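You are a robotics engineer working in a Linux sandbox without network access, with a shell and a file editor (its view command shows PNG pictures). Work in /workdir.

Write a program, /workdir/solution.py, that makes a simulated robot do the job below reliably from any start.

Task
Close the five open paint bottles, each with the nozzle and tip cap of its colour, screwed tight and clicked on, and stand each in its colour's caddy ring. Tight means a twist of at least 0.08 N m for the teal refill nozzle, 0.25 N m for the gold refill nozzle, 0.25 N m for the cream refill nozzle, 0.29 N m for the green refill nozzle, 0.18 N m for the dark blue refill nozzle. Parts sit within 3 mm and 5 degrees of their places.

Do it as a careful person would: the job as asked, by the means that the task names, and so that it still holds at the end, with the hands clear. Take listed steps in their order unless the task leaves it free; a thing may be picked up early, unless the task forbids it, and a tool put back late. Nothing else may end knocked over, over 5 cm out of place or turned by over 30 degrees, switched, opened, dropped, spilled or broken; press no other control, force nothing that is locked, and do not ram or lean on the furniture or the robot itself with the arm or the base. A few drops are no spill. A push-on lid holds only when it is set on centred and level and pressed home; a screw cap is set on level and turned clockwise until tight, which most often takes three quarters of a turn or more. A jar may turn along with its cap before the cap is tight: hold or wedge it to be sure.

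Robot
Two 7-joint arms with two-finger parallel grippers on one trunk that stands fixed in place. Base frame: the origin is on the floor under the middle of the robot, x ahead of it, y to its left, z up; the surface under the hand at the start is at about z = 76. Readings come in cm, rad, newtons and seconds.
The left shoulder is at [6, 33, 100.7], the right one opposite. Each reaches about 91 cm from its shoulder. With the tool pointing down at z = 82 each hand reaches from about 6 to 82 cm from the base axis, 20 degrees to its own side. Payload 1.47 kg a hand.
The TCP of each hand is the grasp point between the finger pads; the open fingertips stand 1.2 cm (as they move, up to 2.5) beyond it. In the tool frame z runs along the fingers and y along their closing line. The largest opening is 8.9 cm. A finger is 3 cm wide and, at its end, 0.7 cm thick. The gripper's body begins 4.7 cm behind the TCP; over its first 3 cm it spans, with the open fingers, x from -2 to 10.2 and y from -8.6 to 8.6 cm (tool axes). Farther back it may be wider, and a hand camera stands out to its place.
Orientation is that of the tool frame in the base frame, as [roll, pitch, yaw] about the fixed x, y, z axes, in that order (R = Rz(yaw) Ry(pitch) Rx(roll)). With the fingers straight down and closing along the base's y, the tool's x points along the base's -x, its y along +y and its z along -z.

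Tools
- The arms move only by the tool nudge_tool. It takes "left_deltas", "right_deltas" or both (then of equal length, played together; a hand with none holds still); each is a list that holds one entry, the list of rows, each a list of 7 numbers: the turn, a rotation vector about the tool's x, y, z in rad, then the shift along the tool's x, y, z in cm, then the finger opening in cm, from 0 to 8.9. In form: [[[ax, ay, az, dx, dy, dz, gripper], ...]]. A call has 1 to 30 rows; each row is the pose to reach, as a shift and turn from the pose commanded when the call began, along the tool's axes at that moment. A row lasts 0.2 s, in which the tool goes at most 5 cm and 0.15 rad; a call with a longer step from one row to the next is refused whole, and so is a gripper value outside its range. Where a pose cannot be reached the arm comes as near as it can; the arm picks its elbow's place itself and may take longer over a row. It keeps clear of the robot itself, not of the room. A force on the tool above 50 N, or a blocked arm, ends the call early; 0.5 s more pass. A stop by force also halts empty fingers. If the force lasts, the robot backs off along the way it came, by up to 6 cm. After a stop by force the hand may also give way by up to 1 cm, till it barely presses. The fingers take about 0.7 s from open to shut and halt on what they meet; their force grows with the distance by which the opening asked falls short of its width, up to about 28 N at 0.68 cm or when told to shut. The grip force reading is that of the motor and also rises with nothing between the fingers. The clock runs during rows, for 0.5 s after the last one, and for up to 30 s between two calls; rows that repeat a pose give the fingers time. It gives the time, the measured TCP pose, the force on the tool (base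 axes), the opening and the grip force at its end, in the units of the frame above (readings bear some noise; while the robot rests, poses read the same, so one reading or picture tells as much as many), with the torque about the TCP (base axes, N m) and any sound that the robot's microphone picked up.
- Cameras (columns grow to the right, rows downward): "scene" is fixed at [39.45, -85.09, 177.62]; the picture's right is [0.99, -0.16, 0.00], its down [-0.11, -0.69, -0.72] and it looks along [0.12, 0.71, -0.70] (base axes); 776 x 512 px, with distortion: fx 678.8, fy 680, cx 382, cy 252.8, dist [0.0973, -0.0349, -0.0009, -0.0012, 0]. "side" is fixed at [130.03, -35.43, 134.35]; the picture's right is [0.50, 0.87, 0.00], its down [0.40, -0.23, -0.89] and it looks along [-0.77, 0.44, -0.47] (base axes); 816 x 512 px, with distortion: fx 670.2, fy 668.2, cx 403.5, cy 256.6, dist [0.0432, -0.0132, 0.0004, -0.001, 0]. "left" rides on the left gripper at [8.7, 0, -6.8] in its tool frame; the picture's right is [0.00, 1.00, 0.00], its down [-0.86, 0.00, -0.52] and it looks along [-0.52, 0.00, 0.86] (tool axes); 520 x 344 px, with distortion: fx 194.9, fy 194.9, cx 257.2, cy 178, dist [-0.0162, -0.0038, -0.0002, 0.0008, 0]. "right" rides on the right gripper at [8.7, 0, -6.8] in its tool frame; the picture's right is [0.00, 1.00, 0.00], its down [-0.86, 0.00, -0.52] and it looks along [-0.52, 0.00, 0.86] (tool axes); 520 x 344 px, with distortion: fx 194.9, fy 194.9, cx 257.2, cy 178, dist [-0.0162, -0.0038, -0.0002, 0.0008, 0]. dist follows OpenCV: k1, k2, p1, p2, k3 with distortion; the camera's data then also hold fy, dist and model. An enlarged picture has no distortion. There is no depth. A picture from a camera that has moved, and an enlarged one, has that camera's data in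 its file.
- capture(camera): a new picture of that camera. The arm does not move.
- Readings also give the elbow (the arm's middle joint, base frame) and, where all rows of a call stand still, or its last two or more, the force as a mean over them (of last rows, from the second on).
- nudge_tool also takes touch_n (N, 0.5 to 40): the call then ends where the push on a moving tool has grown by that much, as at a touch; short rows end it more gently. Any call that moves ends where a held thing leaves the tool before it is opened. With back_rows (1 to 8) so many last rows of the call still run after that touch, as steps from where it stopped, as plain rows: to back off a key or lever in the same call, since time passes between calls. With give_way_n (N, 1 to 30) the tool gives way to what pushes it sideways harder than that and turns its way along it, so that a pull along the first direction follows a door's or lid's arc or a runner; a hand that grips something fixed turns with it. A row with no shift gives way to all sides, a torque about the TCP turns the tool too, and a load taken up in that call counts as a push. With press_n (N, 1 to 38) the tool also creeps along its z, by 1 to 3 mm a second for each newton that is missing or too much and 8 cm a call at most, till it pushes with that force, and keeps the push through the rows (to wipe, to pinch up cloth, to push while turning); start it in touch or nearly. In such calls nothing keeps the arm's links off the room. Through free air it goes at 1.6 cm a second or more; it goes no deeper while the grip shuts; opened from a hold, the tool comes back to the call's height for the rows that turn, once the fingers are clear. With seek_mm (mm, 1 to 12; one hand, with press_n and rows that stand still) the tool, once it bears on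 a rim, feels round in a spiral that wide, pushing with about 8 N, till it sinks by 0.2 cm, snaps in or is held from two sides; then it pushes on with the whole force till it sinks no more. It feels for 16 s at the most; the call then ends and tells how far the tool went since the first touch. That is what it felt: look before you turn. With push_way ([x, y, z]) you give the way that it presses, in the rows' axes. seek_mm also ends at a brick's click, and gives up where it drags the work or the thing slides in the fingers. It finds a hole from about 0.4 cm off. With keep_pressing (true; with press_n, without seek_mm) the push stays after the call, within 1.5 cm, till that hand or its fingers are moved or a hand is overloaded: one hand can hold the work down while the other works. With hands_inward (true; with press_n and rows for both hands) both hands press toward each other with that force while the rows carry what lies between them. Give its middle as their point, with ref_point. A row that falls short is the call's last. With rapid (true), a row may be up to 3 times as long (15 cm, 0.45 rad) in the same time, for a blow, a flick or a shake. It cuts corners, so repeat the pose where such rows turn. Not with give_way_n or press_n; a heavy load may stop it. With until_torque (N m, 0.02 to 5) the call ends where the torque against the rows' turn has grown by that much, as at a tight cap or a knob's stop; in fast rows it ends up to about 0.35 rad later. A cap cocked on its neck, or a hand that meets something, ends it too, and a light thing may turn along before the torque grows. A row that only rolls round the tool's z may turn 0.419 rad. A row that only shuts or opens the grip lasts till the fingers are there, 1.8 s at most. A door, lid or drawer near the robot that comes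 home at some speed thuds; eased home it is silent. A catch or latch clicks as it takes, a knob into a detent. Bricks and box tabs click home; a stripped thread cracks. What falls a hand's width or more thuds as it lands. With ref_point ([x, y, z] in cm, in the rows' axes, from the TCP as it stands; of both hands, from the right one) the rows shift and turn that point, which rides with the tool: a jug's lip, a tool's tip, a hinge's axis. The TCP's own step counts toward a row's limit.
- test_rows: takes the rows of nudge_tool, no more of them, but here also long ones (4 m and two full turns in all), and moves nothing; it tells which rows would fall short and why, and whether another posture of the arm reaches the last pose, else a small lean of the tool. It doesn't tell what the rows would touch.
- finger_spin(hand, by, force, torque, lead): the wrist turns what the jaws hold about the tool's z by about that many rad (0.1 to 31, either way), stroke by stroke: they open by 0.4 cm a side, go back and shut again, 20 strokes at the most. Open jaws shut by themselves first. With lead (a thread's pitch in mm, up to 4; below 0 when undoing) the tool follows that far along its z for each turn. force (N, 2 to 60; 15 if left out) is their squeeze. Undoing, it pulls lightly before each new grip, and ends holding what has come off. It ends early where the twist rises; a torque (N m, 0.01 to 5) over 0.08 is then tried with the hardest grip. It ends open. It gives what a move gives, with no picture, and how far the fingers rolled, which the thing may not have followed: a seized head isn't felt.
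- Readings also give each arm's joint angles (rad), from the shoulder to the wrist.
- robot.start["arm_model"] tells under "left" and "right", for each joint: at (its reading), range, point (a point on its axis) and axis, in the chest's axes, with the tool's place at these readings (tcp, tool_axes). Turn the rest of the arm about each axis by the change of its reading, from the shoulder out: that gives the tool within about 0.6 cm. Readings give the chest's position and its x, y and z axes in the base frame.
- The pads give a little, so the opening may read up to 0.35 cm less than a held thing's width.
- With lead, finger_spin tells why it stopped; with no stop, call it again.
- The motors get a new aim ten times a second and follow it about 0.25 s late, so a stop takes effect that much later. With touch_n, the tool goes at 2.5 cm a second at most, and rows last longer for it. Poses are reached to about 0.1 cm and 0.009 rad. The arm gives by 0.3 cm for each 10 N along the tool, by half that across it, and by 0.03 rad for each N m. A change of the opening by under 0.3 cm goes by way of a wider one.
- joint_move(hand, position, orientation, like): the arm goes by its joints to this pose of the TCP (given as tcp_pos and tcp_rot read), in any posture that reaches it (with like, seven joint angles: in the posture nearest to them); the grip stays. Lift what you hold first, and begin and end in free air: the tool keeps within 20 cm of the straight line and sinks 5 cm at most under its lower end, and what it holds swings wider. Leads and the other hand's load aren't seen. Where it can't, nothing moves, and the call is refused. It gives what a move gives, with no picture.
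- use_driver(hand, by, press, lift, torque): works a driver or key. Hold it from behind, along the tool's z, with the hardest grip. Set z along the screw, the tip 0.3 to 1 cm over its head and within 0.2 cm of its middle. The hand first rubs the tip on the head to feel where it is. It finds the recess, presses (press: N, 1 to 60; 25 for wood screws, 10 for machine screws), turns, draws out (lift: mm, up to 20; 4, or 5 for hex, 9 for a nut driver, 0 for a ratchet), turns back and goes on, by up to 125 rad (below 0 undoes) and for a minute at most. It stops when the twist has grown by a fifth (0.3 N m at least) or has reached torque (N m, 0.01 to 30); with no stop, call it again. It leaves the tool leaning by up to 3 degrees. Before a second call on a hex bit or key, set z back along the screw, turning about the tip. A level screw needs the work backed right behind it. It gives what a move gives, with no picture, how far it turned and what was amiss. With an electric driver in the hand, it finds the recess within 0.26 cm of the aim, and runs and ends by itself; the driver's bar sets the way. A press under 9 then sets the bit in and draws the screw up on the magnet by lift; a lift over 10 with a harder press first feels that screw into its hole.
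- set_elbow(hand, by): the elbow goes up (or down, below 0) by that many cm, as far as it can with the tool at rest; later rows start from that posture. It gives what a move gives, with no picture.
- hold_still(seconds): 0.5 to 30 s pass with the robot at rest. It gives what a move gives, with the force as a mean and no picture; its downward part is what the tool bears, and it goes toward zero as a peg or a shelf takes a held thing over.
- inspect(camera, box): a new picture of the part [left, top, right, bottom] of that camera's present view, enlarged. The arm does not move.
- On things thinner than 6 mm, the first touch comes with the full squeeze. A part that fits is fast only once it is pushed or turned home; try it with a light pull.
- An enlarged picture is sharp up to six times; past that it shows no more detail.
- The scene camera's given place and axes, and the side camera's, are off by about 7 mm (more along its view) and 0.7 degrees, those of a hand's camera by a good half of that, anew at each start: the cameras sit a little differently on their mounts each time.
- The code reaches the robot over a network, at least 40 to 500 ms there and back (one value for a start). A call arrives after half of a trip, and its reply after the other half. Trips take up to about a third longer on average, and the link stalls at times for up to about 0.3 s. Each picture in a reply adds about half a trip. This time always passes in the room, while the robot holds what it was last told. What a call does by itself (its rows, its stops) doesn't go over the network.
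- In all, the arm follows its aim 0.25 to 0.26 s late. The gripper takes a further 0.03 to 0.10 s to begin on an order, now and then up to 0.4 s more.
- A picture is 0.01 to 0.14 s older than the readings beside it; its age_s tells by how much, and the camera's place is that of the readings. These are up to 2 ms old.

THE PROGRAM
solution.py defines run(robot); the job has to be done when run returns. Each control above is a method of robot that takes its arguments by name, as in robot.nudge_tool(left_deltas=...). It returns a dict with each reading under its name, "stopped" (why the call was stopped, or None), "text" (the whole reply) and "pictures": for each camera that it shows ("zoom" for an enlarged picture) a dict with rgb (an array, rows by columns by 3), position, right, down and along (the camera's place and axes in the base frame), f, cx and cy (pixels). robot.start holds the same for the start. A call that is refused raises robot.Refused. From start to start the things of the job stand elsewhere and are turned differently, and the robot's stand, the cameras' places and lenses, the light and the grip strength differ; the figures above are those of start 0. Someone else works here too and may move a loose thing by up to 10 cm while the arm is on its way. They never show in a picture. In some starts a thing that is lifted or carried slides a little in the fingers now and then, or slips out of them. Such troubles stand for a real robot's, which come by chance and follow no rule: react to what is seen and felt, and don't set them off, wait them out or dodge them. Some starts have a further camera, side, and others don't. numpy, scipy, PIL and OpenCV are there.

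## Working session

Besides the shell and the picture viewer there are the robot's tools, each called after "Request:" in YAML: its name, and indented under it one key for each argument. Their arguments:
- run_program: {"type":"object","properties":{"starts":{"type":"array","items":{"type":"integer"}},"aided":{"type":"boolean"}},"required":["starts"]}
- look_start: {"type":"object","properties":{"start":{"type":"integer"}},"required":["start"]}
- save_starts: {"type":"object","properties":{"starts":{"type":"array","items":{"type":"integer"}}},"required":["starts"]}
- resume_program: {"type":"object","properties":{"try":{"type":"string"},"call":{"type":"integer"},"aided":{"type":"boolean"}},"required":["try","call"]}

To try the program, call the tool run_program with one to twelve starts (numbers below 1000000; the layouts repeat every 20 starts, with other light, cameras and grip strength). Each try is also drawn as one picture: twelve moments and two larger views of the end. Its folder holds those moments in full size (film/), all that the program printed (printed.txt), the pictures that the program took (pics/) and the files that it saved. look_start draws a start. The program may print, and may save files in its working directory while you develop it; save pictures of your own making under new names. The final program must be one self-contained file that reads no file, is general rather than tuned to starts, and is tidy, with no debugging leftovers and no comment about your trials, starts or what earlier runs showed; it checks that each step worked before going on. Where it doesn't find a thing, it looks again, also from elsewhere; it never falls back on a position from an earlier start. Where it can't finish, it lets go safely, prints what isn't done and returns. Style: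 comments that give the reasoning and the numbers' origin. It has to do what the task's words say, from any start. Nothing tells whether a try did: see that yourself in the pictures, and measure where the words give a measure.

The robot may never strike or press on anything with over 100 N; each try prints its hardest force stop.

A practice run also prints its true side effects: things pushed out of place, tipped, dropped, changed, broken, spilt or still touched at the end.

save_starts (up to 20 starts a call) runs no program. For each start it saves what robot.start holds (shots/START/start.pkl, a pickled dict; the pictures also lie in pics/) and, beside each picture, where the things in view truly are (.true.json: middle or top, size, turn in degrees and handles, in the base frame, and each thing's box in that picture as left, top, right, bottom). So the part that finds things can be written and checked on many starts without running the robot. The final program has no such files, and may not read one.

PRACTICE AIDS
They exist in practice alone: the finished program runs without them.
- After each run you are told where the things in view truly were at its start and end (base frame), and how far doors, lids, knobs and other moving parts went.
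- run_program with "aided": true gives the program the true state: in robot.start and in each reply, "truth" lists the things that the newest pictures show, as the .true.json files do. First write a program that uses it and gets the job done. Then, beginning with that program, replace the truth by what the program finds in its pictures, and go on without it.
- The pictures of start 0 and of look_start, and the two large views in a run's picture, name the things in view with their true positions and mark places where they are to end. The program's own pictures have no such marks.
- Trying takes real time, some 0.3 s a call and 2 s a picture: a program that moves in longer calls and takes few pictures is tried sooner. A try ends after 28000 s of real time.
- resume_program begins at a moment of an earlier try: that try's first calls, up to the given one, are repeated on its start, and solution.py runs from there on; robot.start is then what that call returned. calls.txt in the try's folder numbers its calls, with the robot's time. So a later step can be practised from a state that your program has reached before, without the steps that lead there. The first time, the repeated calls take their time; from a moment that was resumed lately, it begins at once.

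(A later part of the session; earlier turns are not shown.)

```bash
cd /workdir; cat src/45_world.py src/50_body.py src/55_eyes.py
```

```text
# ---------------------------------------------------------------- what is where

STANDING = [1, 1, .05, .001, .001, .001]
LYING = [1.5, 1.5, .05, .02, .02, .4]
LEANING = [.6, .6, .4, .2, .2, .2]
# Least rating at which a thing counts as seen. Right poses rate 0.35 to 0.95, wrong ones under 0.2.
SEEN = {'bottle': .22, 'nozzle': .25, 'cap': .45, 'ring': .25}
SURE, LIKELY = 1.3, .5
# How high a thing's foot is over that of what it goes on or in, and how far it slides to get there.
SEATS = {'nozzle': (11.5, .7), 'cap': (13.7, 1.6), 'bottle': (0, 3.15)}


class World:
    """The things of the job, the surfaces they stand on, and all else that the arms must not touch."""
    CORNER = np.array([0, -100, TABLE])

    def __init__(self):
        self.things = {(kind, colour): Thing(kind, colour, [0, 0, 0]) for kind in SEEN for colour in COLOURS}
        self.lost, self.ghosts = set(self.things.values()), []
        self.mat = self.strip = self.base = self.board = self.pegs = self.clutter = None

    @property
    def floors(self):
        return [box for box in (self.mat, self.strip, self.base) if box]

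    @property
    def walls(self):
        return [self.board] if self.board else []

    def loose(self, without=()):
        """The things whose place is known and that no hand carries."""
        return [thing for thing in self.things.values()
                if not thing.hand and thing not in self.lost and thing not in without]

    def put(self, thing, pose):
        thing.foot, thing.axis, thing.hand = pose.foot, pose.axis, None
        self.lost.discard(thing)

    def seat(self, thing):
        """What a thing is to go on or in, and its pose there; None while that is not ready for it."""
        onto = self.things['ring' if thing.kind == 'bottle' else 'bottle', thing.colour]
        ready = onto in self.loose() and (thing.kind != 'cap' or 'nozzle' in onto.parts)
        return (onto, thing.copy(onto.at(SEATS[thing.kind][0]), onto.axis)) if ready else None

    def seated(self, thing):
        onto, goal = self.seat(thing) or (None, None)
        return bool(onto and thing in self.loose() and norm(thing.foot - goal.foot) < .5 and norm(thing.axis - goal.axis) < .15)

    def balls(self, without=()):
        return np.concatenate([NO_BALLS] + [thing.balls() for thing in self.loose(without)])

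    def support(self, X):
        """The height of the surface under points."""
        return np.max([TABLE + 0 * X[..., 0]] + [np.where(box.inset(X) > 0, box.top, TABLE) for box in self.floors], 0)

    def resting(self, thing, middle, yaw=None):
        """Poses at rest under a point: standing, or lying with the top toward `yaw`. Near the edge of
        a floor there is one for each level."""
        shape = thing.shape
        tilt = 0. if yaw is None else shape.lying
        axis = np.sin(tilt) * heading(yaw or 0.) + np.cos(tilt) * UP
        x, y, _ = middle - axis * shape.height / 2
        levels = sorted(set(self.support(middle + 1.2 * heading(np.arange(8) * np.pi / 4))))
        rise = np.max(shape.outline @ [np.sin(tilt), -np.cos(tilt)])
        return [thing.copy([x, y, z + rise], axis) for z in levels]

    def room(self, balls, without=(), extra=()):
        """Least distance of each group of spheres from the floors, and (up to 4 cm) from everything else."""
        X, r = balls[..., :3].reshape(-1, 3), balls[..., 3].ravel()
        bottom = X[:, 2] - r
        floor, rest = bottom - TABLE, np.full(len(r), 4.)
        for box, gap in [(box, floor) for box in self.floors] + [(box, rest) for box in self.walls]:
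            near = np.flatnonzero(bottom < box.top + 4)
            gap[near] = np.minimum(gap[near], box.distance(X[near]) - r[near])
        x, y, z = np.float32(X.T)
        reach = np.float32(r + 4)
        for thing in [*self.loose(without), *extra] + [self.pegs] * bool(self.pegs):
            centre, size = thing.bounds()
            centre = np.float32(centre)
            near = np.flatnonzero((x - centre[0]) ** 2 + (y - centre[1]) ** 2 + (z - centre[2]) ** 2 < (reach + size) ** 2)
            if len(near):
                rest[near] = np.minimum(rest[near], thing.distance(X[near]) - r[near])
        if self.clutter is not None:
            cells = np.clip(np.int32(X - self.CORNER + .5), 0, np.array(self.clutter.shape) - 1)
            rest = np.minimum(rest, self.clutter[tuple(cells.T)] - r)
        return floor.reshape(balls.shape[:-1]).min(-1), rest.reshape(balls.shape[:-1]).min(-1)

    def set_floors(self, top):
        """Find the mat, and the strip on it with its five pegs, 4.5 cm apart and 1.3 cm high."""
        self.mat = top.mat()
        self.strip = self.mat and top.strip(lambda X: (self.mat.inset(X) > 0) & (self.base.inset(X) < -1))
        if self.strip:
            feet = self.strip.middle + np.outer(np.arange(-9, 10, 4.5), self.strip.axes[:, 0])
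            self.pegs = Balls(np.array([(*foot[:2], self.strip.top + h, .35) for foot in feet for h in (.35, 1.)]))

    def set_base(self):
        """The caddy's base plate, 31 by 7.6 cm, lies under the row of rings."""
        feet = np.array([self.things['ring', colour].foot for colour in COLOURS])
        x, y, _ = feet[-1] - feet[0]
        self.base = Box(feet.mean(0), np.arctan2(y, x), 31, 7.6, TABLE - 1, TABLE + MAT + CADDY_BASE)

    def set_clutter(self, points):
        """Keep the stereo points that belong to nothing known, as a map of distances in 1 cm cells."""
        known = [thing.distance(points) for thing in self.loose()] + [box.distance(points) for box in self.walls]
        points = points[(np.min(known, 0) > 2.5) & (points[:, 0] > 22)]
        counts = np.histogramdd(points - self.CORNER + .5, [np.arange(n + 1) for n in (120, 200, 60)])[0]
        # Mismatches give lone points; real edges give dozens within a cell's neighbourhood.
        solid = (counts > 0) & (27 * ndimage.uniform_filter(counts, 3) > 8)
        # A point is good to about 1 cm.
        self.clutter = np.float32(ndimage.distance_transform_edt(~solid) - 1) if solid.any() else None

    def best_views(self, views, place, count):
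        others = self.balls()
        others = others[norm(others[:, :3] - place) > 6]
        views = [view for view in views if view.shows(place[None], others)[0]]
        return sorted(views, key=lambda view: norm(view.origin - place) / view.f)[:count]

    def belief(self, pose, views, thing):
        """A pose's rating in units of the least that counts as seen; less if little of it is in sight,
        or if the thing was sought there in vain before, and nothing if it is inside something else."""
        score, share = rate(pose, views, self.balls([thing]))
        sound = (self.room(pose.balls())[0] > -.55 and all(
            other.distance(pose.middle) > 0 or other.kind != 'ring' and pose.middle[2] > TABLE + 11
            for other in self.loose([thing])))
        failures = sum(ghost is thing and norm(place - pose.middle) < 1.5 for ghost, place in self.ghosts)
        return sound * .7 ** failures * score / SEEN[pose.kind] * share / (share + 1)

    def refine(self, thing, guess, views):
        """The belief in the best pose near a guess, and that pose. One at rest is preferred to a free one."""
        others, free, reach = self.balls([thing]), guess.copy(), .3 + .3 * thing.shape.radius
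        views = self.best_views(views, guess.middle, 10)
        for _ in range(2):
            fit([free], views, reach, LEANING, others)
        rated = [(.85 * self.belief(free, views, thing), free)]
        yaw, doubt = (None, STANDING) if free.tilt < 45 else (np.arctan2(free.axis[1], free.axis[0]), LYING)
        for pose in self.resting(thing, free.middle, yaw):
            fit([pose], views, reach, doubt, others)
            rated.append((self.belief(pose, views, thing), pose))
        return max(rated, key=lambda pair: pair[0])

    def search(self, thing, top, thorough):
        """The best pose of a lost thing, and the belief in it: on its seat, or where the top view suggests."""
        def allowed(places):
            taken = [other.distance(places) - (2.5 if other.kind == 'bottle' else .7) for other in self.loose()]
            return np.min(taken + [6 - box.inset(places) for box in self.walls], 0) > 0

        others, seat = self.balls(), self.seat(thing)
        found = [self.refine(thing, seat[1], top.views) if seat else (0, None)]
        yaws = [None, *np.radians(np.arange(0, 360, 30))] if thorough else [None]
        for place in top.guesses(thing.kind, thing.colour, allowed)[:10 if thorough else 4]:
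            if found[-1][0] > SURE:
                break
            views = self.best_views(top.views, place + UP * thing.shape.height / 4, 4)
            poses = [pose for yaw in yaws for pose in self.resting(thing, place, yaw)]
            for pose in poses:
                fit([pose], views, .45 + .4 * pose.shape.radius, LYING if pose.tilt > 45 else STANDING, others)
            poses.sort(key=lambda pose: -rate(pose, views, others)[0])
            found.append(max((self.refine(thing, pose, top.views) for pose in poses[:1 + 2 * thorough]),
                             key=lambda pair: pair[0]))
        return max(found, key=lambda pair: pair[0])
# ---------------------------------------------------------------- moving

class Trouble(Exception):
    """A step did not go as it should."""


class Body:
    """The robot's controls, with its latest readings and what each hand carries."""

    def __init__(self, robot):
        self.robot, self.state = robot, robot.start
        self.arms = {hand: Arm(robot.start, hand) for hand in HANDS}
        self.opening, self.load = dict.fromkeys(HANDS, WIDE_OPEN), dict.fromkeys(HANDS)

    def call(self, name, **arguments):
        try:
            reply = getattr(self.robot, name)(**arguments)
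        except self.robot.Refused as refusal:
            raise Trouble(f'{name} was refused: {refusal}') from None
        if 'left_tcp_pos' in reply:
            self.state = reply
        return reply

    def read(self, hand, name):
        return np.array(self.state[f'{hand}_{name}'], float)

    def pose(self, hand):
        return self.read(hand, 'tcp_pos'), Rotation.from_euler('xyz', self.read(hand, 'tcp_rot')).as_matrix()

    def posture(self, hand):
        return self.read(hand, 'joint angles')

    def gap(self, hand):
        return float(self.read(hand, 'finger_gap'))

    def balls(self, hand):
        """Spheres that cover the gripper, and spheres that cover the arm, as they stand."""
        return carried(gripper_balls(self.gap(hand)), *self.pose(hand)), arm_balls(self.arms[hand], self.posture(hand))

    def held(self, hand):
        """What the hand carries, in the base frame."""
        (p, R), load = self.pose(hand), self.load[hand]
        return load.copy(p + R @ load.foot, R @ load.axis)

    def rows(self, hand, rows, **options):
        """Run rows of turn and shift. Returns whether a guard asked for in the options stopped them."""
        rows = [[*row, self.opening[hand]] for row in np.asarray(rows, float).tolist()]
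        reply = self.call('nudge_tool', **{hand + '_deltas': [rows]}, **options)
        if self.load[hand] and self.gap(hand) < .4:
            raise Trouble(f'the {self.load[hand]} slipped out of the fingers')
        if 'out of reach' in reply['text']:
            raise Trouble(f'the {hand} arm fell short')
        if reply['stopped'] and not options:
            raise Trouble(f'the {hand} arm was stopped: {reply["stopped"]}')
        return bool(reply['stopped'])

    def slide(self, hand, p, R=None, long=False, step=2.8, **options):
        """Move straight to a pose, easing in and out; `step` is the mean length of a row."""
        p0, R0 = self.pose(hand)
        R, axis = R0 if R is None else R, self.load[hand].axis if self.load[hand] else UP
        _, turning = between(p0, R0, p, R, np.linspace(0, 1, 9), axis, long)
        # Easing peaks at 1.5 times the mean speed, which must stay within 5 cm and 0.15 rad a row.
        count = max(norm(p - p0) / step, norm(rotvec(inverse(turning[:-1]) @ turning[1:])).sum() / .09) + 1
        pieces = int(count / 30) + 1
        s = np.linspace(0, 1, int(count / pieces) + 2)[1:]
        for piece in range(pieces):
            P, turning = between(p0, R0, p, R, (piece + s * s * (3 - 2 * s)) / pieces, axis, long)
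            now, axes = self.pose(hand)
            if self.rows(hand, np.c_[rotvec(axes.T @ turning), (P - now) @ axes], **options):
                return True
        return False

    def settle(self, hand, p, R, tolerance=.06):
        """Take out the play in the joints with small moves, each three quarters of what is left."""
        for _ in range(5):
            now, axes = self.pose(hand)
            turn, shift = rotvec(axes.T @ R), (p - now) @ axes
            if norm(shift) + 3 * norm(turn) < tolerance:
                break
            self.rows(hand, np.outer([.4, .75], np.r_[turn, shift]))

    def roll(self, hand, angle, step, **options):
        """Turn the tool about its own axis; clockwise seen from behind."""
        angles = np.linspace(0, angle, int(abs(angle) / step) + 2)[1:]
        return self.rows(hand, np.outer(angles, [0, 0, 1, 0, 0, 0]), **options)

    def fingers(self, hand, opening):
        self.opening[hand] = opening
        self.rows(hand, np.zeros((1, 6)))

    def swing(self, hand, p, R, q):
        """Go to a pose by the joints, ending in the posture nearest to q. Where the tool would stray far
        from the straight line the robot picks a path of its own, so such a move is made in halves."""
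        path = np.linspace(self.posture(hand), q, 13)
        P, axes = self.arms[hand].forward(path)[:2]
        if norm(P - np.linspace(P[0], P[-1], 13)).max() > 15 or P[:, 2].min() < min(P[0, 2], P[-1, 2]) - 3.5:
            self.swing(hand, P[6], axes[6], path[6])
            return self.swing(hand, p, R, q)
        reply = self.call('joint_move', hand=hand, position=p.tolist(), like=q.tolist(),
                          orientation=Rotation.from_matrix(R).as_euler('xyz').tolist())
        if reply['stopped'] or norm(self.pose(hand)[0] - p) > 2:
            raise Trouble(f'the {hand} arm did not arrive: {reply["stopped"]}')
# ---------------------------------------------------------------- looking

# Where a hand stops to survey the table: x, y toward its own side, z (cm); yaw, lean and roll (degrees);
# whether it also takes a stereo triple. All lie well above the tallest things, and between them the two
# hands see each spot of the table from several sides.
STATIONS = [(27, 34, 111, 0, 15, 0, False), (34, 9, 111, -5, 40, 0, True), (50, 8, 111, 0, -4, -15, False),
            (62, 9, 111, 0, 12, 35, False), (62, 36, 111, 0, 10, -25, True), (50, 38, 112, -80, 35, 0, False),
            (50, 14, 111, 75, 35, 0, False), (42, 12, 111, 65, 55, 0, True)]


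class Eyes:
    """The two hand cameras. The fixed ones are too far off and too loosely placed for this job."""

    def __init__(self, body, world):
        self.body, self.world, self.stances = body, world, {}
        self.mounts = {hand: PoseError([.4, .4, .6], .007) for hand in HANDS}
        self.lenses = {hand: body.state['pictures'][hand] for hand in HANDS}
        self.axes = {hand: body.pose(hand)[1].T @ np.array([lens[k] for k in ('right', 'down', 'along')]).T
                     for hand, lens in self.lenses.items()}

    def look(self, hand, box=(0, 0, 1, 1)):
        """A view of a part of the camera's picture, given in fractions of its size."""
        size = np.tile(self.lenses[hand]['rgb'].shape[1::-1], 2)
        box = np.round(np.clip(box, 0, 1) * size).astype(int).tolist()
        picture = self.body.call('inspect', camera=hand, box=box)['pictures']['zoom']
        # The reported pose errs by up to 1 mm, alike for all pictures taken in one stance.
        stance = self.stances.setdefault(tuple(picture['position']), PoseError([.06] * 3, .0012))
        return View(picture, hand, self.mounts[hand], stance, {h: self.body.pose(h) for h in HANDS},
                    np.concatenate([balls for h in HANDS for balls in self.body.balls(h)]),
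                    self.world.walls + self.world.floors)

    def zoom(self, hand, balls):
        """A view that just takes in the spheres, but with no more than about 45 pixels to the cm."""
        (p, R), lens = self.body.pose(hand), self.lenses[hand]
        X = ((balls[:, :3] - p) @ R - CAMERA_AT) @ self.axes[hand]
        depth, size = np.maximum(X[:, 2:], 3), np.array(lens['rgb'].shape[1::-1])
        uv, margin = [lens['cx'], lens['cy']] + lens['f'] * X[:, :2] / depth, lens['f'] * (balls[:, 3:] + 1.3) / depth
        low, high = np.clip([(uv - margin).min(0) / size, (uv + margin).max(0) / size], 0, 1)
        half = np.clip(max(*(high - low), lens['f'] / depth.mean() / 45), 1 / 6, 1) / 2
        middle = np.clip((low + high) / 2, half, 1 - half)
        return self.look(hand, np.r_[middle - half, middle + half])

    def tour(self, hand, shift):
        """Views from all stations, moved by `shift`, and the stereo triples among them."""
        arm, views, triples = self.body.arms[hand], [], []
        for x, y, z, yaw, lean, roll, triple in STATIONS:
            p, R = np.array([x, arm.side * y, z]) + shift, tool_axes(*np.radians([arm.side * yaw, lean, arm.side * roll]))
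            q, strain = arm.postures(p, R)
            self.body.swing(hand, p, R, q[strain.argmin()])
            # The lower part of the picture shows only the fingers.
            views += [self.look(hand, (left, 0, left + .54, .54)) for left in (.04, .42)]
            if triple:
                triples.append([self.look(hand)])
                for step in 3.5 * heading(np.radians(arm.side * yaw) + np.array([0, arm.side * np.pi / 2])):
                    self.body.slide(hand, p + step, R)
                    triples[-1].append(self.look(hand))
        return views, triples

    def calibrate(self, views, reach, stances=False):
        """Fit the standing things, and with them how the cameras sit on their mounts."""
        standing = [thing for thing in self.world.loose() if thing.tilt < 1]
        errors = [*self.mounts.values()] + [view.stance for view in views if stances]
        fit(standing, views, reach, [2, 2, .1, .001, .001, .001], errors=errors)

    def locate(self, views, triples):
        """Bring the world up to date: confirm what is known, and search for the rest."""
        world = self.world

        def search(kind, thorough, enough):
            for thing in [thing for thing in world.things.values() if thing in world.lost and thing.kind == kind]:
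                belief, pose = world.search(thing, top, thorough)
                if belief > enough:
                    world.put(thing, pose)

        def confirm():
            for thing in world.loose():
                belief, pose = world.refine(thing, thing, views)
                if thing.kind != 'ring':
                    world.put(thing, pose)
                if belief < LIKELY:
                    world.lost.add(thing)

        def screen():
            for view in views:
                view.walls = world.walls + world.floors
            return TopView(views)

        confirm()
        rings = [world.things['ring', colour] for colour in COLOURS]
        if world.lost.intersection(rings):
            for ring, pose in zip(rings, TopView(views).rings()):
                world.put(ring, pose)
        self.calibrate(views, 1.2)
        world.set_base()
        world.set_floors(TopView(views))
        if not world.mat:
            raise Trouble('the mat was not found')
        top = screen()
        search('bottle', False, SURE)
        self.calibrate(views, .8)
        points = np.concatenate([stereo(triple) for triple in triples])
        world.board = find_board(points, views) or world.board
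        # Sure finds first: they rule out their places for the doubtful ones.
        top = screen()
        search('nozzle', False, SURE)
        search('cap', False, SURE)
        self.calibrate(views, .4, True)
        for kind in ('bottle', 'nozzle', 'cap'):
            search(kind, True, LIKELY)
        confirm()
        world.set_base()
        world.set_clutter(points)

    def measure(self, things, views, doubts, reach=.7):
        """Fit things to close views; whichever is in sight but not borne out is lost."""
        world, before = self.world, [thing.middle for thing in things]
        others = world.balls(things)
        fit(things, views, reach, doubts, others, [view.stance for view in views])
        for thing, place in zip(things, before):
            rest = [views[0].place(other)[0].balls() for other in things if other is not thing]
            score, share = rate(thing, views, np.concatenate([others, *rest]))
            if share > .3 and score < .45 * SEEN[thing.kind]:
                if not thing.hand:
                    world.lost.add(thing)
                    world.ghosts.append((thing, place))
                raise Trouble(f'the {thing} is not where it should be')
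```

```bash
cd /workdir; cat src/60_plan.py
```

```text
# ---------------------------------------------------------------- planning

# For each part: the radius where the pads touch, the stretch of the axis they may touch, the heights
# tried for their lowest corner, and how much wider than the part the fingers open.
GRIPS = {'bottle': (2.14, (2, 9.3), (2.5, 4, 5.5, 7), 2.6),
         'nozzle': (1.28, (.05, 1.35), (-.2, .25, .6), 1.7),
         'cap': (.61, (.05, 2), (.2, .45, .9, 1.4), 1.7)}
LEANS = np.radians([0, 15, 30, 45, 60, 75, 90, 100, 120, 135, 150])
TURNS = np.radians(np.arange(0, 360, 15))
STANDOFF = 8.
# The pole in the robot's middle and the columns that its arms stand on.
TRUNK = [Box([0, 0], 0, 12, 14, 0, 200), Box([6, 33], 0, 13, 13, 0, 106), Box([6, -33], 0, 13, 13, 0, 106)]


def other_hand(hand):
    return HANDS[hand == 'left']


def padded(gap):
    """The gripper's spheres, with a margin for errors: 1 mm round the pads and 4 mm elsewhere."""
    balls = gripper_balls(gap)
    balls[:, 3] += np.where(np.arange(len(balls)) < PAD_BALLS, .1, .4)
    return balls


def pad_corners(*gaps):
    return np.array([(x, y * (gap / 2 + .35), fingertip(gap) - z, .1)
                     for gap in gaps for x in (-1.6, 1.6) for y in (-1, 1) for z in (0, 4)])


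def tightness(floor, rest):
    """The cost of little room; inf where there is none."""
    return np.where((floor > 0) & (rest > 0), .03 / (np.abs(floor) + .1) + .4 / (np.abs(rest) + .2), np.inf)


def aim(R, held, goal):
    """The tool pose nearest to R that brings a thing, given in the tool frame, to the pose of `goal`."""
    R = swing(R @ held.axis, goal.axis) @ R
    return goal.foot - R @ held.foot, R


class Sweep:
    """The obstacle that a gripper is while it points down and turns about its axis."""

    def __init__(self, tcp, gap):
        balls = gripper_balls(gap)
        self.tcp, self.section = tcp, Balls(np.c_[norm(balls[:, :2]), 0 * balls[:, 0], -balls[:, 2], balls[:, 3]])

    def bounds(self):
        return self.tcp + 9 * UP, 15.

    def distance(self, X):
        X = X - self.tcp
        return self.section.distance(np.c_[norm(X[:, :2]), 0 * X[:, 0], X[:, 2]])


class Grips:
    """Ways for a thing to lie between the pads: its foot and axis in the tool frame, and their worth."""

    def __init__(self, thing, kind, leans=LEANS, lows=None):
        radius, band, usual, spare = GRIPS[kind]
        self.width, self.opening, base = 2 * radius, 2 * radius + spare, thing.parts[kind]
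        tip, enough = fingertip(self.width), .25 + .4 * radius
        lean, low, aside = (a.ravel() for a in np.meshgrid(
            np.unique([leans, -leans]), [low for low in lows or usual if low > 0 or not base], np.arange(-3, 3, enough / 4)))
        axis = np.c_[np.sin(lean), 0 * lean, -np.cos(lean)]
        lowest = np.min(axis @ pad_corners(self.width)[:, :3].T, 1)
        foot = axis * (lowest - low - base)[:, None] + np.cross([0, -1, 0], axis) * aside[:, None]
        # A grip is worth more the longer the line of contact is and the farther inside the pad it lies.
        X = foot[:, None] + axis[:, None] * (base + np.linspace(*band, 30))[:, None]
        inset = np.minimum(1.6 - np.abs(X[..., 0]), 2 - np.abs(X[..., 2] - tip + 2))
        worth = np.clip(inset / enough, 0, 1).mean(1) * np.ptp(band) / min(np.ptp(band), 2.6)
        keep = np.flatnonzero(worth > .22)
        balls = padded(self.opening)
        keep = keep[[np.all(thing.copy(foot[i], axis[i]).distance(balls[:, :3]) > balls[:, 3]) for i in keep]]
        self.foot, self.axis, self.lean, self.low = foot[keep], axis[keep], lean[keep], low[keep]
        self.cost = 1.5 * (1 - np.minimum(worth[keep], 1)) + .05 * np.abs(X[keep, :, 0]).min(1)

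    def select(self, index):
        for name in ('foot', 'axis', 'lean', 'low', 'cost'):
            setattr(self, name, getattr(self, name)[index])

    def thin_out(self, usable, lows):
        """Keep the best usable grips: for each lean, one for each of so many heights."""
        chosen = {}
        for i in np.argsort(np.where(usable, self.cost, np.inf))[:usable.sum()]:
            heights = chosen.setdefault(self.lean[i], {})
            if len(heights) < lows:
                heights.setdefault(self.low[i], i)
        self.select([i for heights in chosen.values() for i in heights.values()])


def tool_poses(foot, axis, thing):
    """For things that lie so in the tool frame: the tool's poses, all round `thing`'s axis."""
    level = np.cross(UP, thing.axis) + [0, 1e-4, 0]
    R = frame(thing.axis, level) @ rotation(UP * TURNS[:, None]) @ inverse(frame(axis, [0, 1, 0]))[..., None, :, :]
    return thing.foot - apply(R, foot[..., None, :]), R


class Grasp:
    """A hand, the thing's pose in its frame, and the tool's axes and the arm's posture at the thing."""

    def __init__(self, cost, hand, held, grips, R, q):
        self.cost, self.hand, self.held, self.R, self.q = cost, hand, held, R, q
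        self.width, self.opening = grips.width, grips.opening


class Planner:
    """Chooses grasps, places and paths that are in reach and keep clear of everything known."""

    def __init__(self, body, world):
        self.body, self.world = body, world

    def arm_room(self, hand, q, without=(), extra=()):
        """The room round the arm's links, and between the hand and the rest of the robot."""
        arm = self.body.arms[hand]
        balls = arm_balls(arm, q)
        outer = carried(np.array([[0, 0, -2, 5.], [9.3, 0, -8.1, 2.5], [0, 0, -10, 6]]), *arm.forward(q)[:2])
        apart = norm(outer[..., None, :3] - balls[..., None, 5:, :3]) - outer[..., None, 3] - balls[..., None, 5:, 3]
        outer = np.concatenate([outer, balls[..., :5, :]], -2)
        trunk = np.min([box.distance(outer[..., :3]) - outer[..., 3] for box in TRUNK], (0, -1))
        return np.min([*self.world.room(balls, without, extra), trunk, apart.min((-1, -2))], 0) - .8

    def reach(self, hand, p, R, cost, without=(), extra=()):
        """Add the strain of the best posture to the cost of each pose; also gives the postures."""
        arm = self.body.arms[hand]
        # The wrist, 27 cm behind the TCP, gets no farther than 76 cm from the shoulder.
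        some = np.isfinite(cost) & (norm(p - 27 * R[..., 2] - arm.shoulder) < 76)
        total, postures = np.full(cost.shape, np.inf), np.zeros(cost.shape + (7,))
        if some.any():
            q, strain = arm.postures(p[some], R[some])
            found = np.isfinite(strain)
            if found.any():
                strain[found] += tightness(9, self.arm_room(hand, q[found], without, extra))
            total[some], postures[some] = cost[some] + strain.min(1), q[np.arange(len(q)), strain.argmin(1)]
        return total, postures

    def pads_fit(self, p, R, width, opening, without):
        balls = carried(pad_corners(width, opening), p, R)
        return (np.minimum(*self.world.room(balls, without)) > 0) & (R[..., 2, 2] < .3)

    def access(self, p, R, width, opening, lift, without, extra=()):
        """The cost of gripping at these poses: coming in open along the tool's axis, and lifting."""
        cost, some = np.full(p.shape[:-1], np.inf), self.pads_fit(p, R, width, opening, without)
        if some.any():
            p, R = p[some][:, None], R[some][:, None]
            P = np.concatenate([p - np.outer([0, .2, .5, 1], STANDOFF) * R[..., 2], p + lift * UP], 1)
            floor, rest = self.world.room(carried(padded(opening), P, R), without, extra)
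            # A steep tool is stiffer toward the table and keeps the wrist away from other things.
            cost[some] = tightness(floor.min(1), rest.min(1)) + .25 * np.arccos(-R[:, 0, 2, 2].clip(-1, 1)) ** 2
        return cost

    def grasps(self, thing, goal, lift, extra=()):
        """Grasps with which one hand can both take a thing and bring it to the goal, best first."""
        found = []
        for kind in [kind for kind in thing.parts if kind == thing.kind or kind == 'nozzle']:
            grips = Grips(thing, kind)
            size, ends = (grips.width, grips.opening), ((thing, 1.2), (goal, lift))
            grips.thin_out(np.all([self.pads_fit(*tool_poses(grips.foot, grips.axis, end), *size, [thing]).any(1)
                                   for end, _ in ends], 0), 2)
            if not len(grips.cost):
                continue
            poses = [tool_poses(grips.foot, grips.axis, end) for end, _ in ends]
            access = [self.access(*pose, *size, up, [thing], extra) for pose, (_, up) in zip(poses, ends)]
            for hand in HANDS:
                start, q0 = self.reach(hand, *poses[0], access[0], [thing], extra)
                wanted = np.where(np.isfinite(start).any(1, keepdims=True), access[1], np.inf)
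                end, q1 = self.reach(hand, *poses[1], wanted, [thing], extra)
                # Postures that are close together make for a short and simple carry.
                apart = norm((q0[:, :, None] - q1[:, None]) * [1, 1, 1, 1, 1, 1, .5])
                cost = grips.cost[:, None] + start + np.min(end[:, None] + .3 * apart, 2)
                for i, j in zip(*np.unravel_index(np.argsort(cost, None)[:12], cost.shape)):
                    found.append(Grasp(cost[i, j], hand, thing.copy(grips.foot[i], grips.axis[i]), grips,
                                       poses[0][1][i, j], q0[i, j]))
        return sorted((grasp for grasp in found if np.isfinite(grasp.cost)), key=lambda grasp: grasp.cost)

    def deliveries(self, hand, goal, lift, opening):
        """Tool poses and postures that bring what the hand holds to the goal, best first."""
        held = self.body.load[hand]
        p, R = tool_poses(held.foot, held.axis, goal)
        cost, q = self.reach(hand, p, R, self.access(p, R, self.body.gap(hand), opening, lift, ()))
        cost += .3 * norm((q - self.body.posture(hand)) * [1, 1, 1, 1, 1, 1, .5])
        return [(p[i], R[i], q[i]) for i in np.argsort(cost)[:np.isfinite(cost).sum()]]

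    def vises(self, bottle, without):
        """Grasps that hold a standing bottle by its side while the other hand turns above it, best first.
        Each has `turner`, the other arm's tool axes and posture."""
        found, grips = [], Grips(bottle, 'bottle', np.radians([45, 52, 60, 68, 78, 84, 90]), (1.5, 2.2, 2.9, 3.6, 4.3, 5, 6))
        grips.thin_out(grips.cost < 1, 7)
        sweep = Sweep(bottle.at(13.8), 4.3)
        # There is little room between the table and the turning hand, and it is the same all round.
        balls = carried(padded(grips.opening), *(pose[:, 0] for pose in tool_poses(grips.foot, grips.axis, bottle)))
        room = np.minimum(sweep.distance(balls[..., :3].reshape(-1, 3)).reshape(balls.shape[:2]), balls[..., 2] - bottle.foot[2])
        grips.select(np.argsort(grips.cost + tightness(9, np.min(room - balls[..., 3], 1)))[:10])
        p, R = tool_poses(grips.foot, grips.axis, bottle)
        above = tool_axes(TURNS, 0.)
        cost = tightness(9, self.world.room(carried(padded(4.), bottle.at(14.) + 0 * above[:, 0], above), without)[1].min())
        access = cost + self.access(p, R, grips.width, grips.opening, 0, without, [sweep])
        for hand in HANDS:
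            turner = other_hand(hand)
            strain, q = self.reach(turner, bottle.at(20.) + 0 * above[:, 0], above, np.zeros(len(above)), without)
            k = np.argmin(strain + np.abs(q[:, 6] + .6 * self.body.arms[turner].side))
            if np.isfinite(strain[k]):
                arm = Balls(arm_balls(self.body.arms[turner], q[k]) + [0, 0, -3, 3])
                cost, postures = self.reach(hand, p, R, access + strain[k] + grips.cost[:, None], without, [sweep, arm])
                for i, j in zip(*np.unravel_index(np.argsort(cost, None)[:8], cost.shape)):
                    found.append(Grasp(cost[i, j], hand, bottle.copy(grips.foot[i], grips.axis[i]), grips,
                                       R[i, j], postures[i, j]))
                    found[-1].turner = above[k], q[k]
        return sorted((grasp for grasp in found if np.isfinite(grasp.cost)), key=lambda grasp: grasp.cost)

    def free_spots(self, thing, near):
        """Places on the mat with room all round, best first and at least 6 cm apart."""
        world = self.world
        X = np.stack(np.meshgrid(np.arange(34, 70), np.arange(-35, 36), world.mat.top), -1).reshape(-1, 3)
        edge = np.min([world.mat.inset(X)] + [-box.inset(X) for box in world.floors if box is not world.mat], 0)
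        X = X[edge > 3.5]
        # Low things are less in the way than bottles.
        room = np.min([other.distance(X + 2 * UP) + 3 * (other.height < 5) for other in world.loose([thing])], 0)
        X = X[room > 6.5][np.argsort((.2 * norm(X[:, :2] - near) - np.minimum(room, 12))[room > 6.5])]
        spots = []
        while len(X) and len(spots) < 6:
            spots.append(X[0])
            X = X[norm(X - X[0]) > 6]
        return spots

    def obstacles(self, hand):
        """The other arm as it stands, with what it carries."""
        other = other_hand(hand)
        gripper, arm = self.body.balls(other)
        return [Balls(gripper), Balls(arm + [0, 0, 0, 1])] + ([self.body.held(other)] if self.body.load[other] else [])

    def lookouts(self, hand, X):
        """Tool poses and postures from which the hand's camera sees the points X well, best first."""
        centre, obstacles = X.mean(0), self.obstacles(hand)
        yaw, dip, distance, roll, off = (a.ravel() for a in np.meshgrid(
            TURNS, np.radians([15, 30, 45]), [24, 32], [0, np.pi], np.radians([0, 25])))
        # The camera sees freely from along the tool's axis to some 35 degrees toward the fingers.
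        R = tool_axes(yaw, np.pi / 2 - dip + off * np.cos(roll), roll)
        eye = centre - distance[:, None] * (heading(yaw) * np.cos(dip)[:, None] - UP * np.sin(dip)[:, None])
        p = eye - R @ CAMERA_AT
        gripper, arm = self.body.balls(other_hand(hand))
        blocking = np.r_[gripper, arm, self.world.balls()]
        blocking = blocking[np.all(cdist(blocking[:, :3], X) > blocking[:, 3:], 1)]
        unseen = hidden(eye, X, blocking)
        for wall in self.world.walls:
            unseen |= wall.hides(eye[:, None], X)
        # The other hand's camera should look from another side, so that the two together give depth.
        other_eye = carried(np.r_[CAMERA_AT, 0][None], *self.body.pose(other_hand(hand)))[0, :3]
        alike = (unit(eye - centre) @ unit(other_eye - centre)) ** 2
        balls = carried(padded(self.body.gap(hand)), p, R)
        low = np.maximum(TABLE + 17 - np.min(balls[..., 2] - balls[..., 3], -1), 0)
        cost = (6 * unseen.mean(1) + 2 * alike + distance / 20 + dip + low / 8
                + tightness(*(room - 2 for room in self.world.room(balls, (), obstacles))))
        cost, q = self.reach(hand, p, R, cost, (), obstacles)
        return [(p[i], R[i], q[i]) for i in np.argsort(cost)[:np.isfinite(cost).sum()]]

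    def room_along(self, hand, q, P, R, without=()):
        """The room to spare at each pose, for the arm, the gripper and its load."""
        load, obstacles = self.body.load[hand], self.obstacles(hand)
        balls = np.r_[padded(self.body.gap(hand)), load.balls() if load else NO_BALLS]
        return np.min([*self.world.room(carried(balls, P, R), without, obstacles), self.arm_room(hand, q, without, obstacles)], 0)

    def route(self, hand, p1, R1, q1, ahead=None):
        """Legs that take the hand to a pose from which it can go on through the poses `ahead`, or None.
        A leg is (p, R, long way round, None) for a straight move or (p, R, False, q) for a joint move."""
        arm, load = self.body.arms[hand], self.body.load[hand]
        (p0, R0), q0, axis = self.body.pose(hand), self.body.posture(hand), load.axis if load else UP
        ahead = ahead or (p1[None], R1[None])
        q1, reached = arm.follow(q1, p1[None], R1[None])
        if not reached:
            return None
        q1 = q1[0]
        need = min(1.5, *(self.room_along(hand, np.array([q0, q1]), np.array([p0, p1]), np.array([R0, R1])) - .15))

        # Up, across and down; a stretched arm has to draw in to rise.
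        z, pull0, pull1, long = (a.ravel() for a in np.meshgrid(TABLE + np.array([0, 12, 18, 24, 30, 38]), [0, 10], [0, 10], [0, 1]))
        a, b = (p + UP * np.maximum(z - p[2], 0)[:, None] + pull[:, None] * unit((arm.shoulder - p) * [1, 1, 0])
                for p, pull in ((p0, pull0), (p1, pull1)))
        Ra, Rb, few = np.tile(R0, (len(a), 1, 1)), np.tile(R1, (len(a), 1, 1)), np.linspace(0, 1, 6)[1:]
        rise, fall = between(p0 + 0 * a, Ra, a, Ra, few), between(b, Rb, p1 + 0 * b, Rb, few)
        across = between(a, Ra, b, Rb, np.linspace(0, 1, 21)[1:], axis, long)
        length = (norm(a - p0) + norm(b - a) + norm(p1 - b)) / 40 + .1 * (norm(a - p0) > 0) + .1 * (norm(p1 - b) > 0)

        def judge(q, P, R, ok):
            """Add the cost of little room and of the last posture to the ways that are still possible."""
            onward, goes = arm.follow(q[:, -1], *ahead)
            cost, ok = np.full(len(q), np.inf), ok & goes
            if ok.any():
                room = self.room_along(hand, q[ok], P[ok], R[ok])
                arm_room = self.arm_room(hand, onward[ok], (), self.obstacles(hand)).min(1)
                cost[ok] = (arm.strain(q[ok, -1]) + arm.strain(onward[ok, -1]) + np.mean(3 - room.clip(0, 3), 1)
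                            + np.where((room.min(1) > need) & (arm_room > -.3), 0, np.inf))
            return cost

        P, R = (np.concatenate(parts, 1) for parts in zip(rise, across, fall))
        q, ok = arm.follow(q0 + 0 * a[:, :1], P, R)
        straight = length + .5 * long + judge(q, P, R, ok)

        # A joint move is fast and its path is not known exactly, so it stays above the open bottles.
        q_rise, rises = arm.follow(q0 + 0 * a[:, :1], *rise)
        q_fall, falls = arm.follow(q1 + 0 * a[:, :1], *between(p1 + 0 * b, Rb, b, Rb, few))
        qa, qb = q_rise[:, -1], q_fall[:, -1]
        q = np.concatenate([q_rise, qa[:, None] + np.linspace(0, 1, 25)[:, None] * (qb - qa)[:, None],
                            q_fall[:, -2::-1], np.tile(q1, (len(a), 1, 1))], 1)
        P, R = arm.forward(q)[:2]
        outline = np.r_[gripper_balls(self.body.gap(hand)), load.balls() if load else NO_BALLS]
        bottom = np.min(carried(outline, P[:, 5:30], R[:, 5:30]) @ [0, 0, 1, -1], (1, 2))
        length += (norm(np.diff(P[:, 5:30], axis=1)).sum(1) - norm(b - a)) / 40
        ok = rises & falls & (long == 0) & (bottom > TABLE + 15)
        jointed = length + (3 if load else .3) + judge(q, P, R, ok)

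        cost = np.array([straight, jointed])
        by_joints, k = np.unravel_index(cost.argmin(), cost.shape)
        if np.isinf(cost.min()):
            return None
        return ([(a[k], R0, False, None)] * bool(norm(a[k] - p0) > .5)
                + [(b[k], R1, bool(long[k]), qb[k] if by_joints else None)]
                + [(p1, R1, False, None)] * bool(norm(b[k] - p1) > 0))

    def way_out(self, hand):
        """The shift that takes the hand out of a tight place: back along its axis, or up, or between."""
        (p, R), q = self.body.pose(hand), self.body.posture(hand)
        ways = unit([-R[:, 2], UP, UP - R[:, 2], -R[:, 2] * [1, 1, 0] + .05 * UP])
        lengths = np.arange(0, 12.1, 1.5)
        P, axes = p + ways[:, None] * lengths[:, None], np.tile(R, (len(ways), len(lengths), 1, 1))
        arm = self.body.arms[hand]
        path, _ = arm.follow(q + 0 * ways[:, :1], P, axes)
        room = self.room_along(hand, path, P, axes)
        reached = norm(arm.forward(path)[0] - P) < .4
        safe = np.minimum.accumulate(np.where(reached, room, -9), 1)
        score = np.minimum(room, 2) - .03 * lengths + 8 * np.minimum(safe - min(room[0, 0], .2), 0)
        score[0] += .05
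        i, j = np.unravel_index(score[:, 1:].argmax(), score[:, 1:].shape)
        return ways[i] * lengths[j + 1]
```

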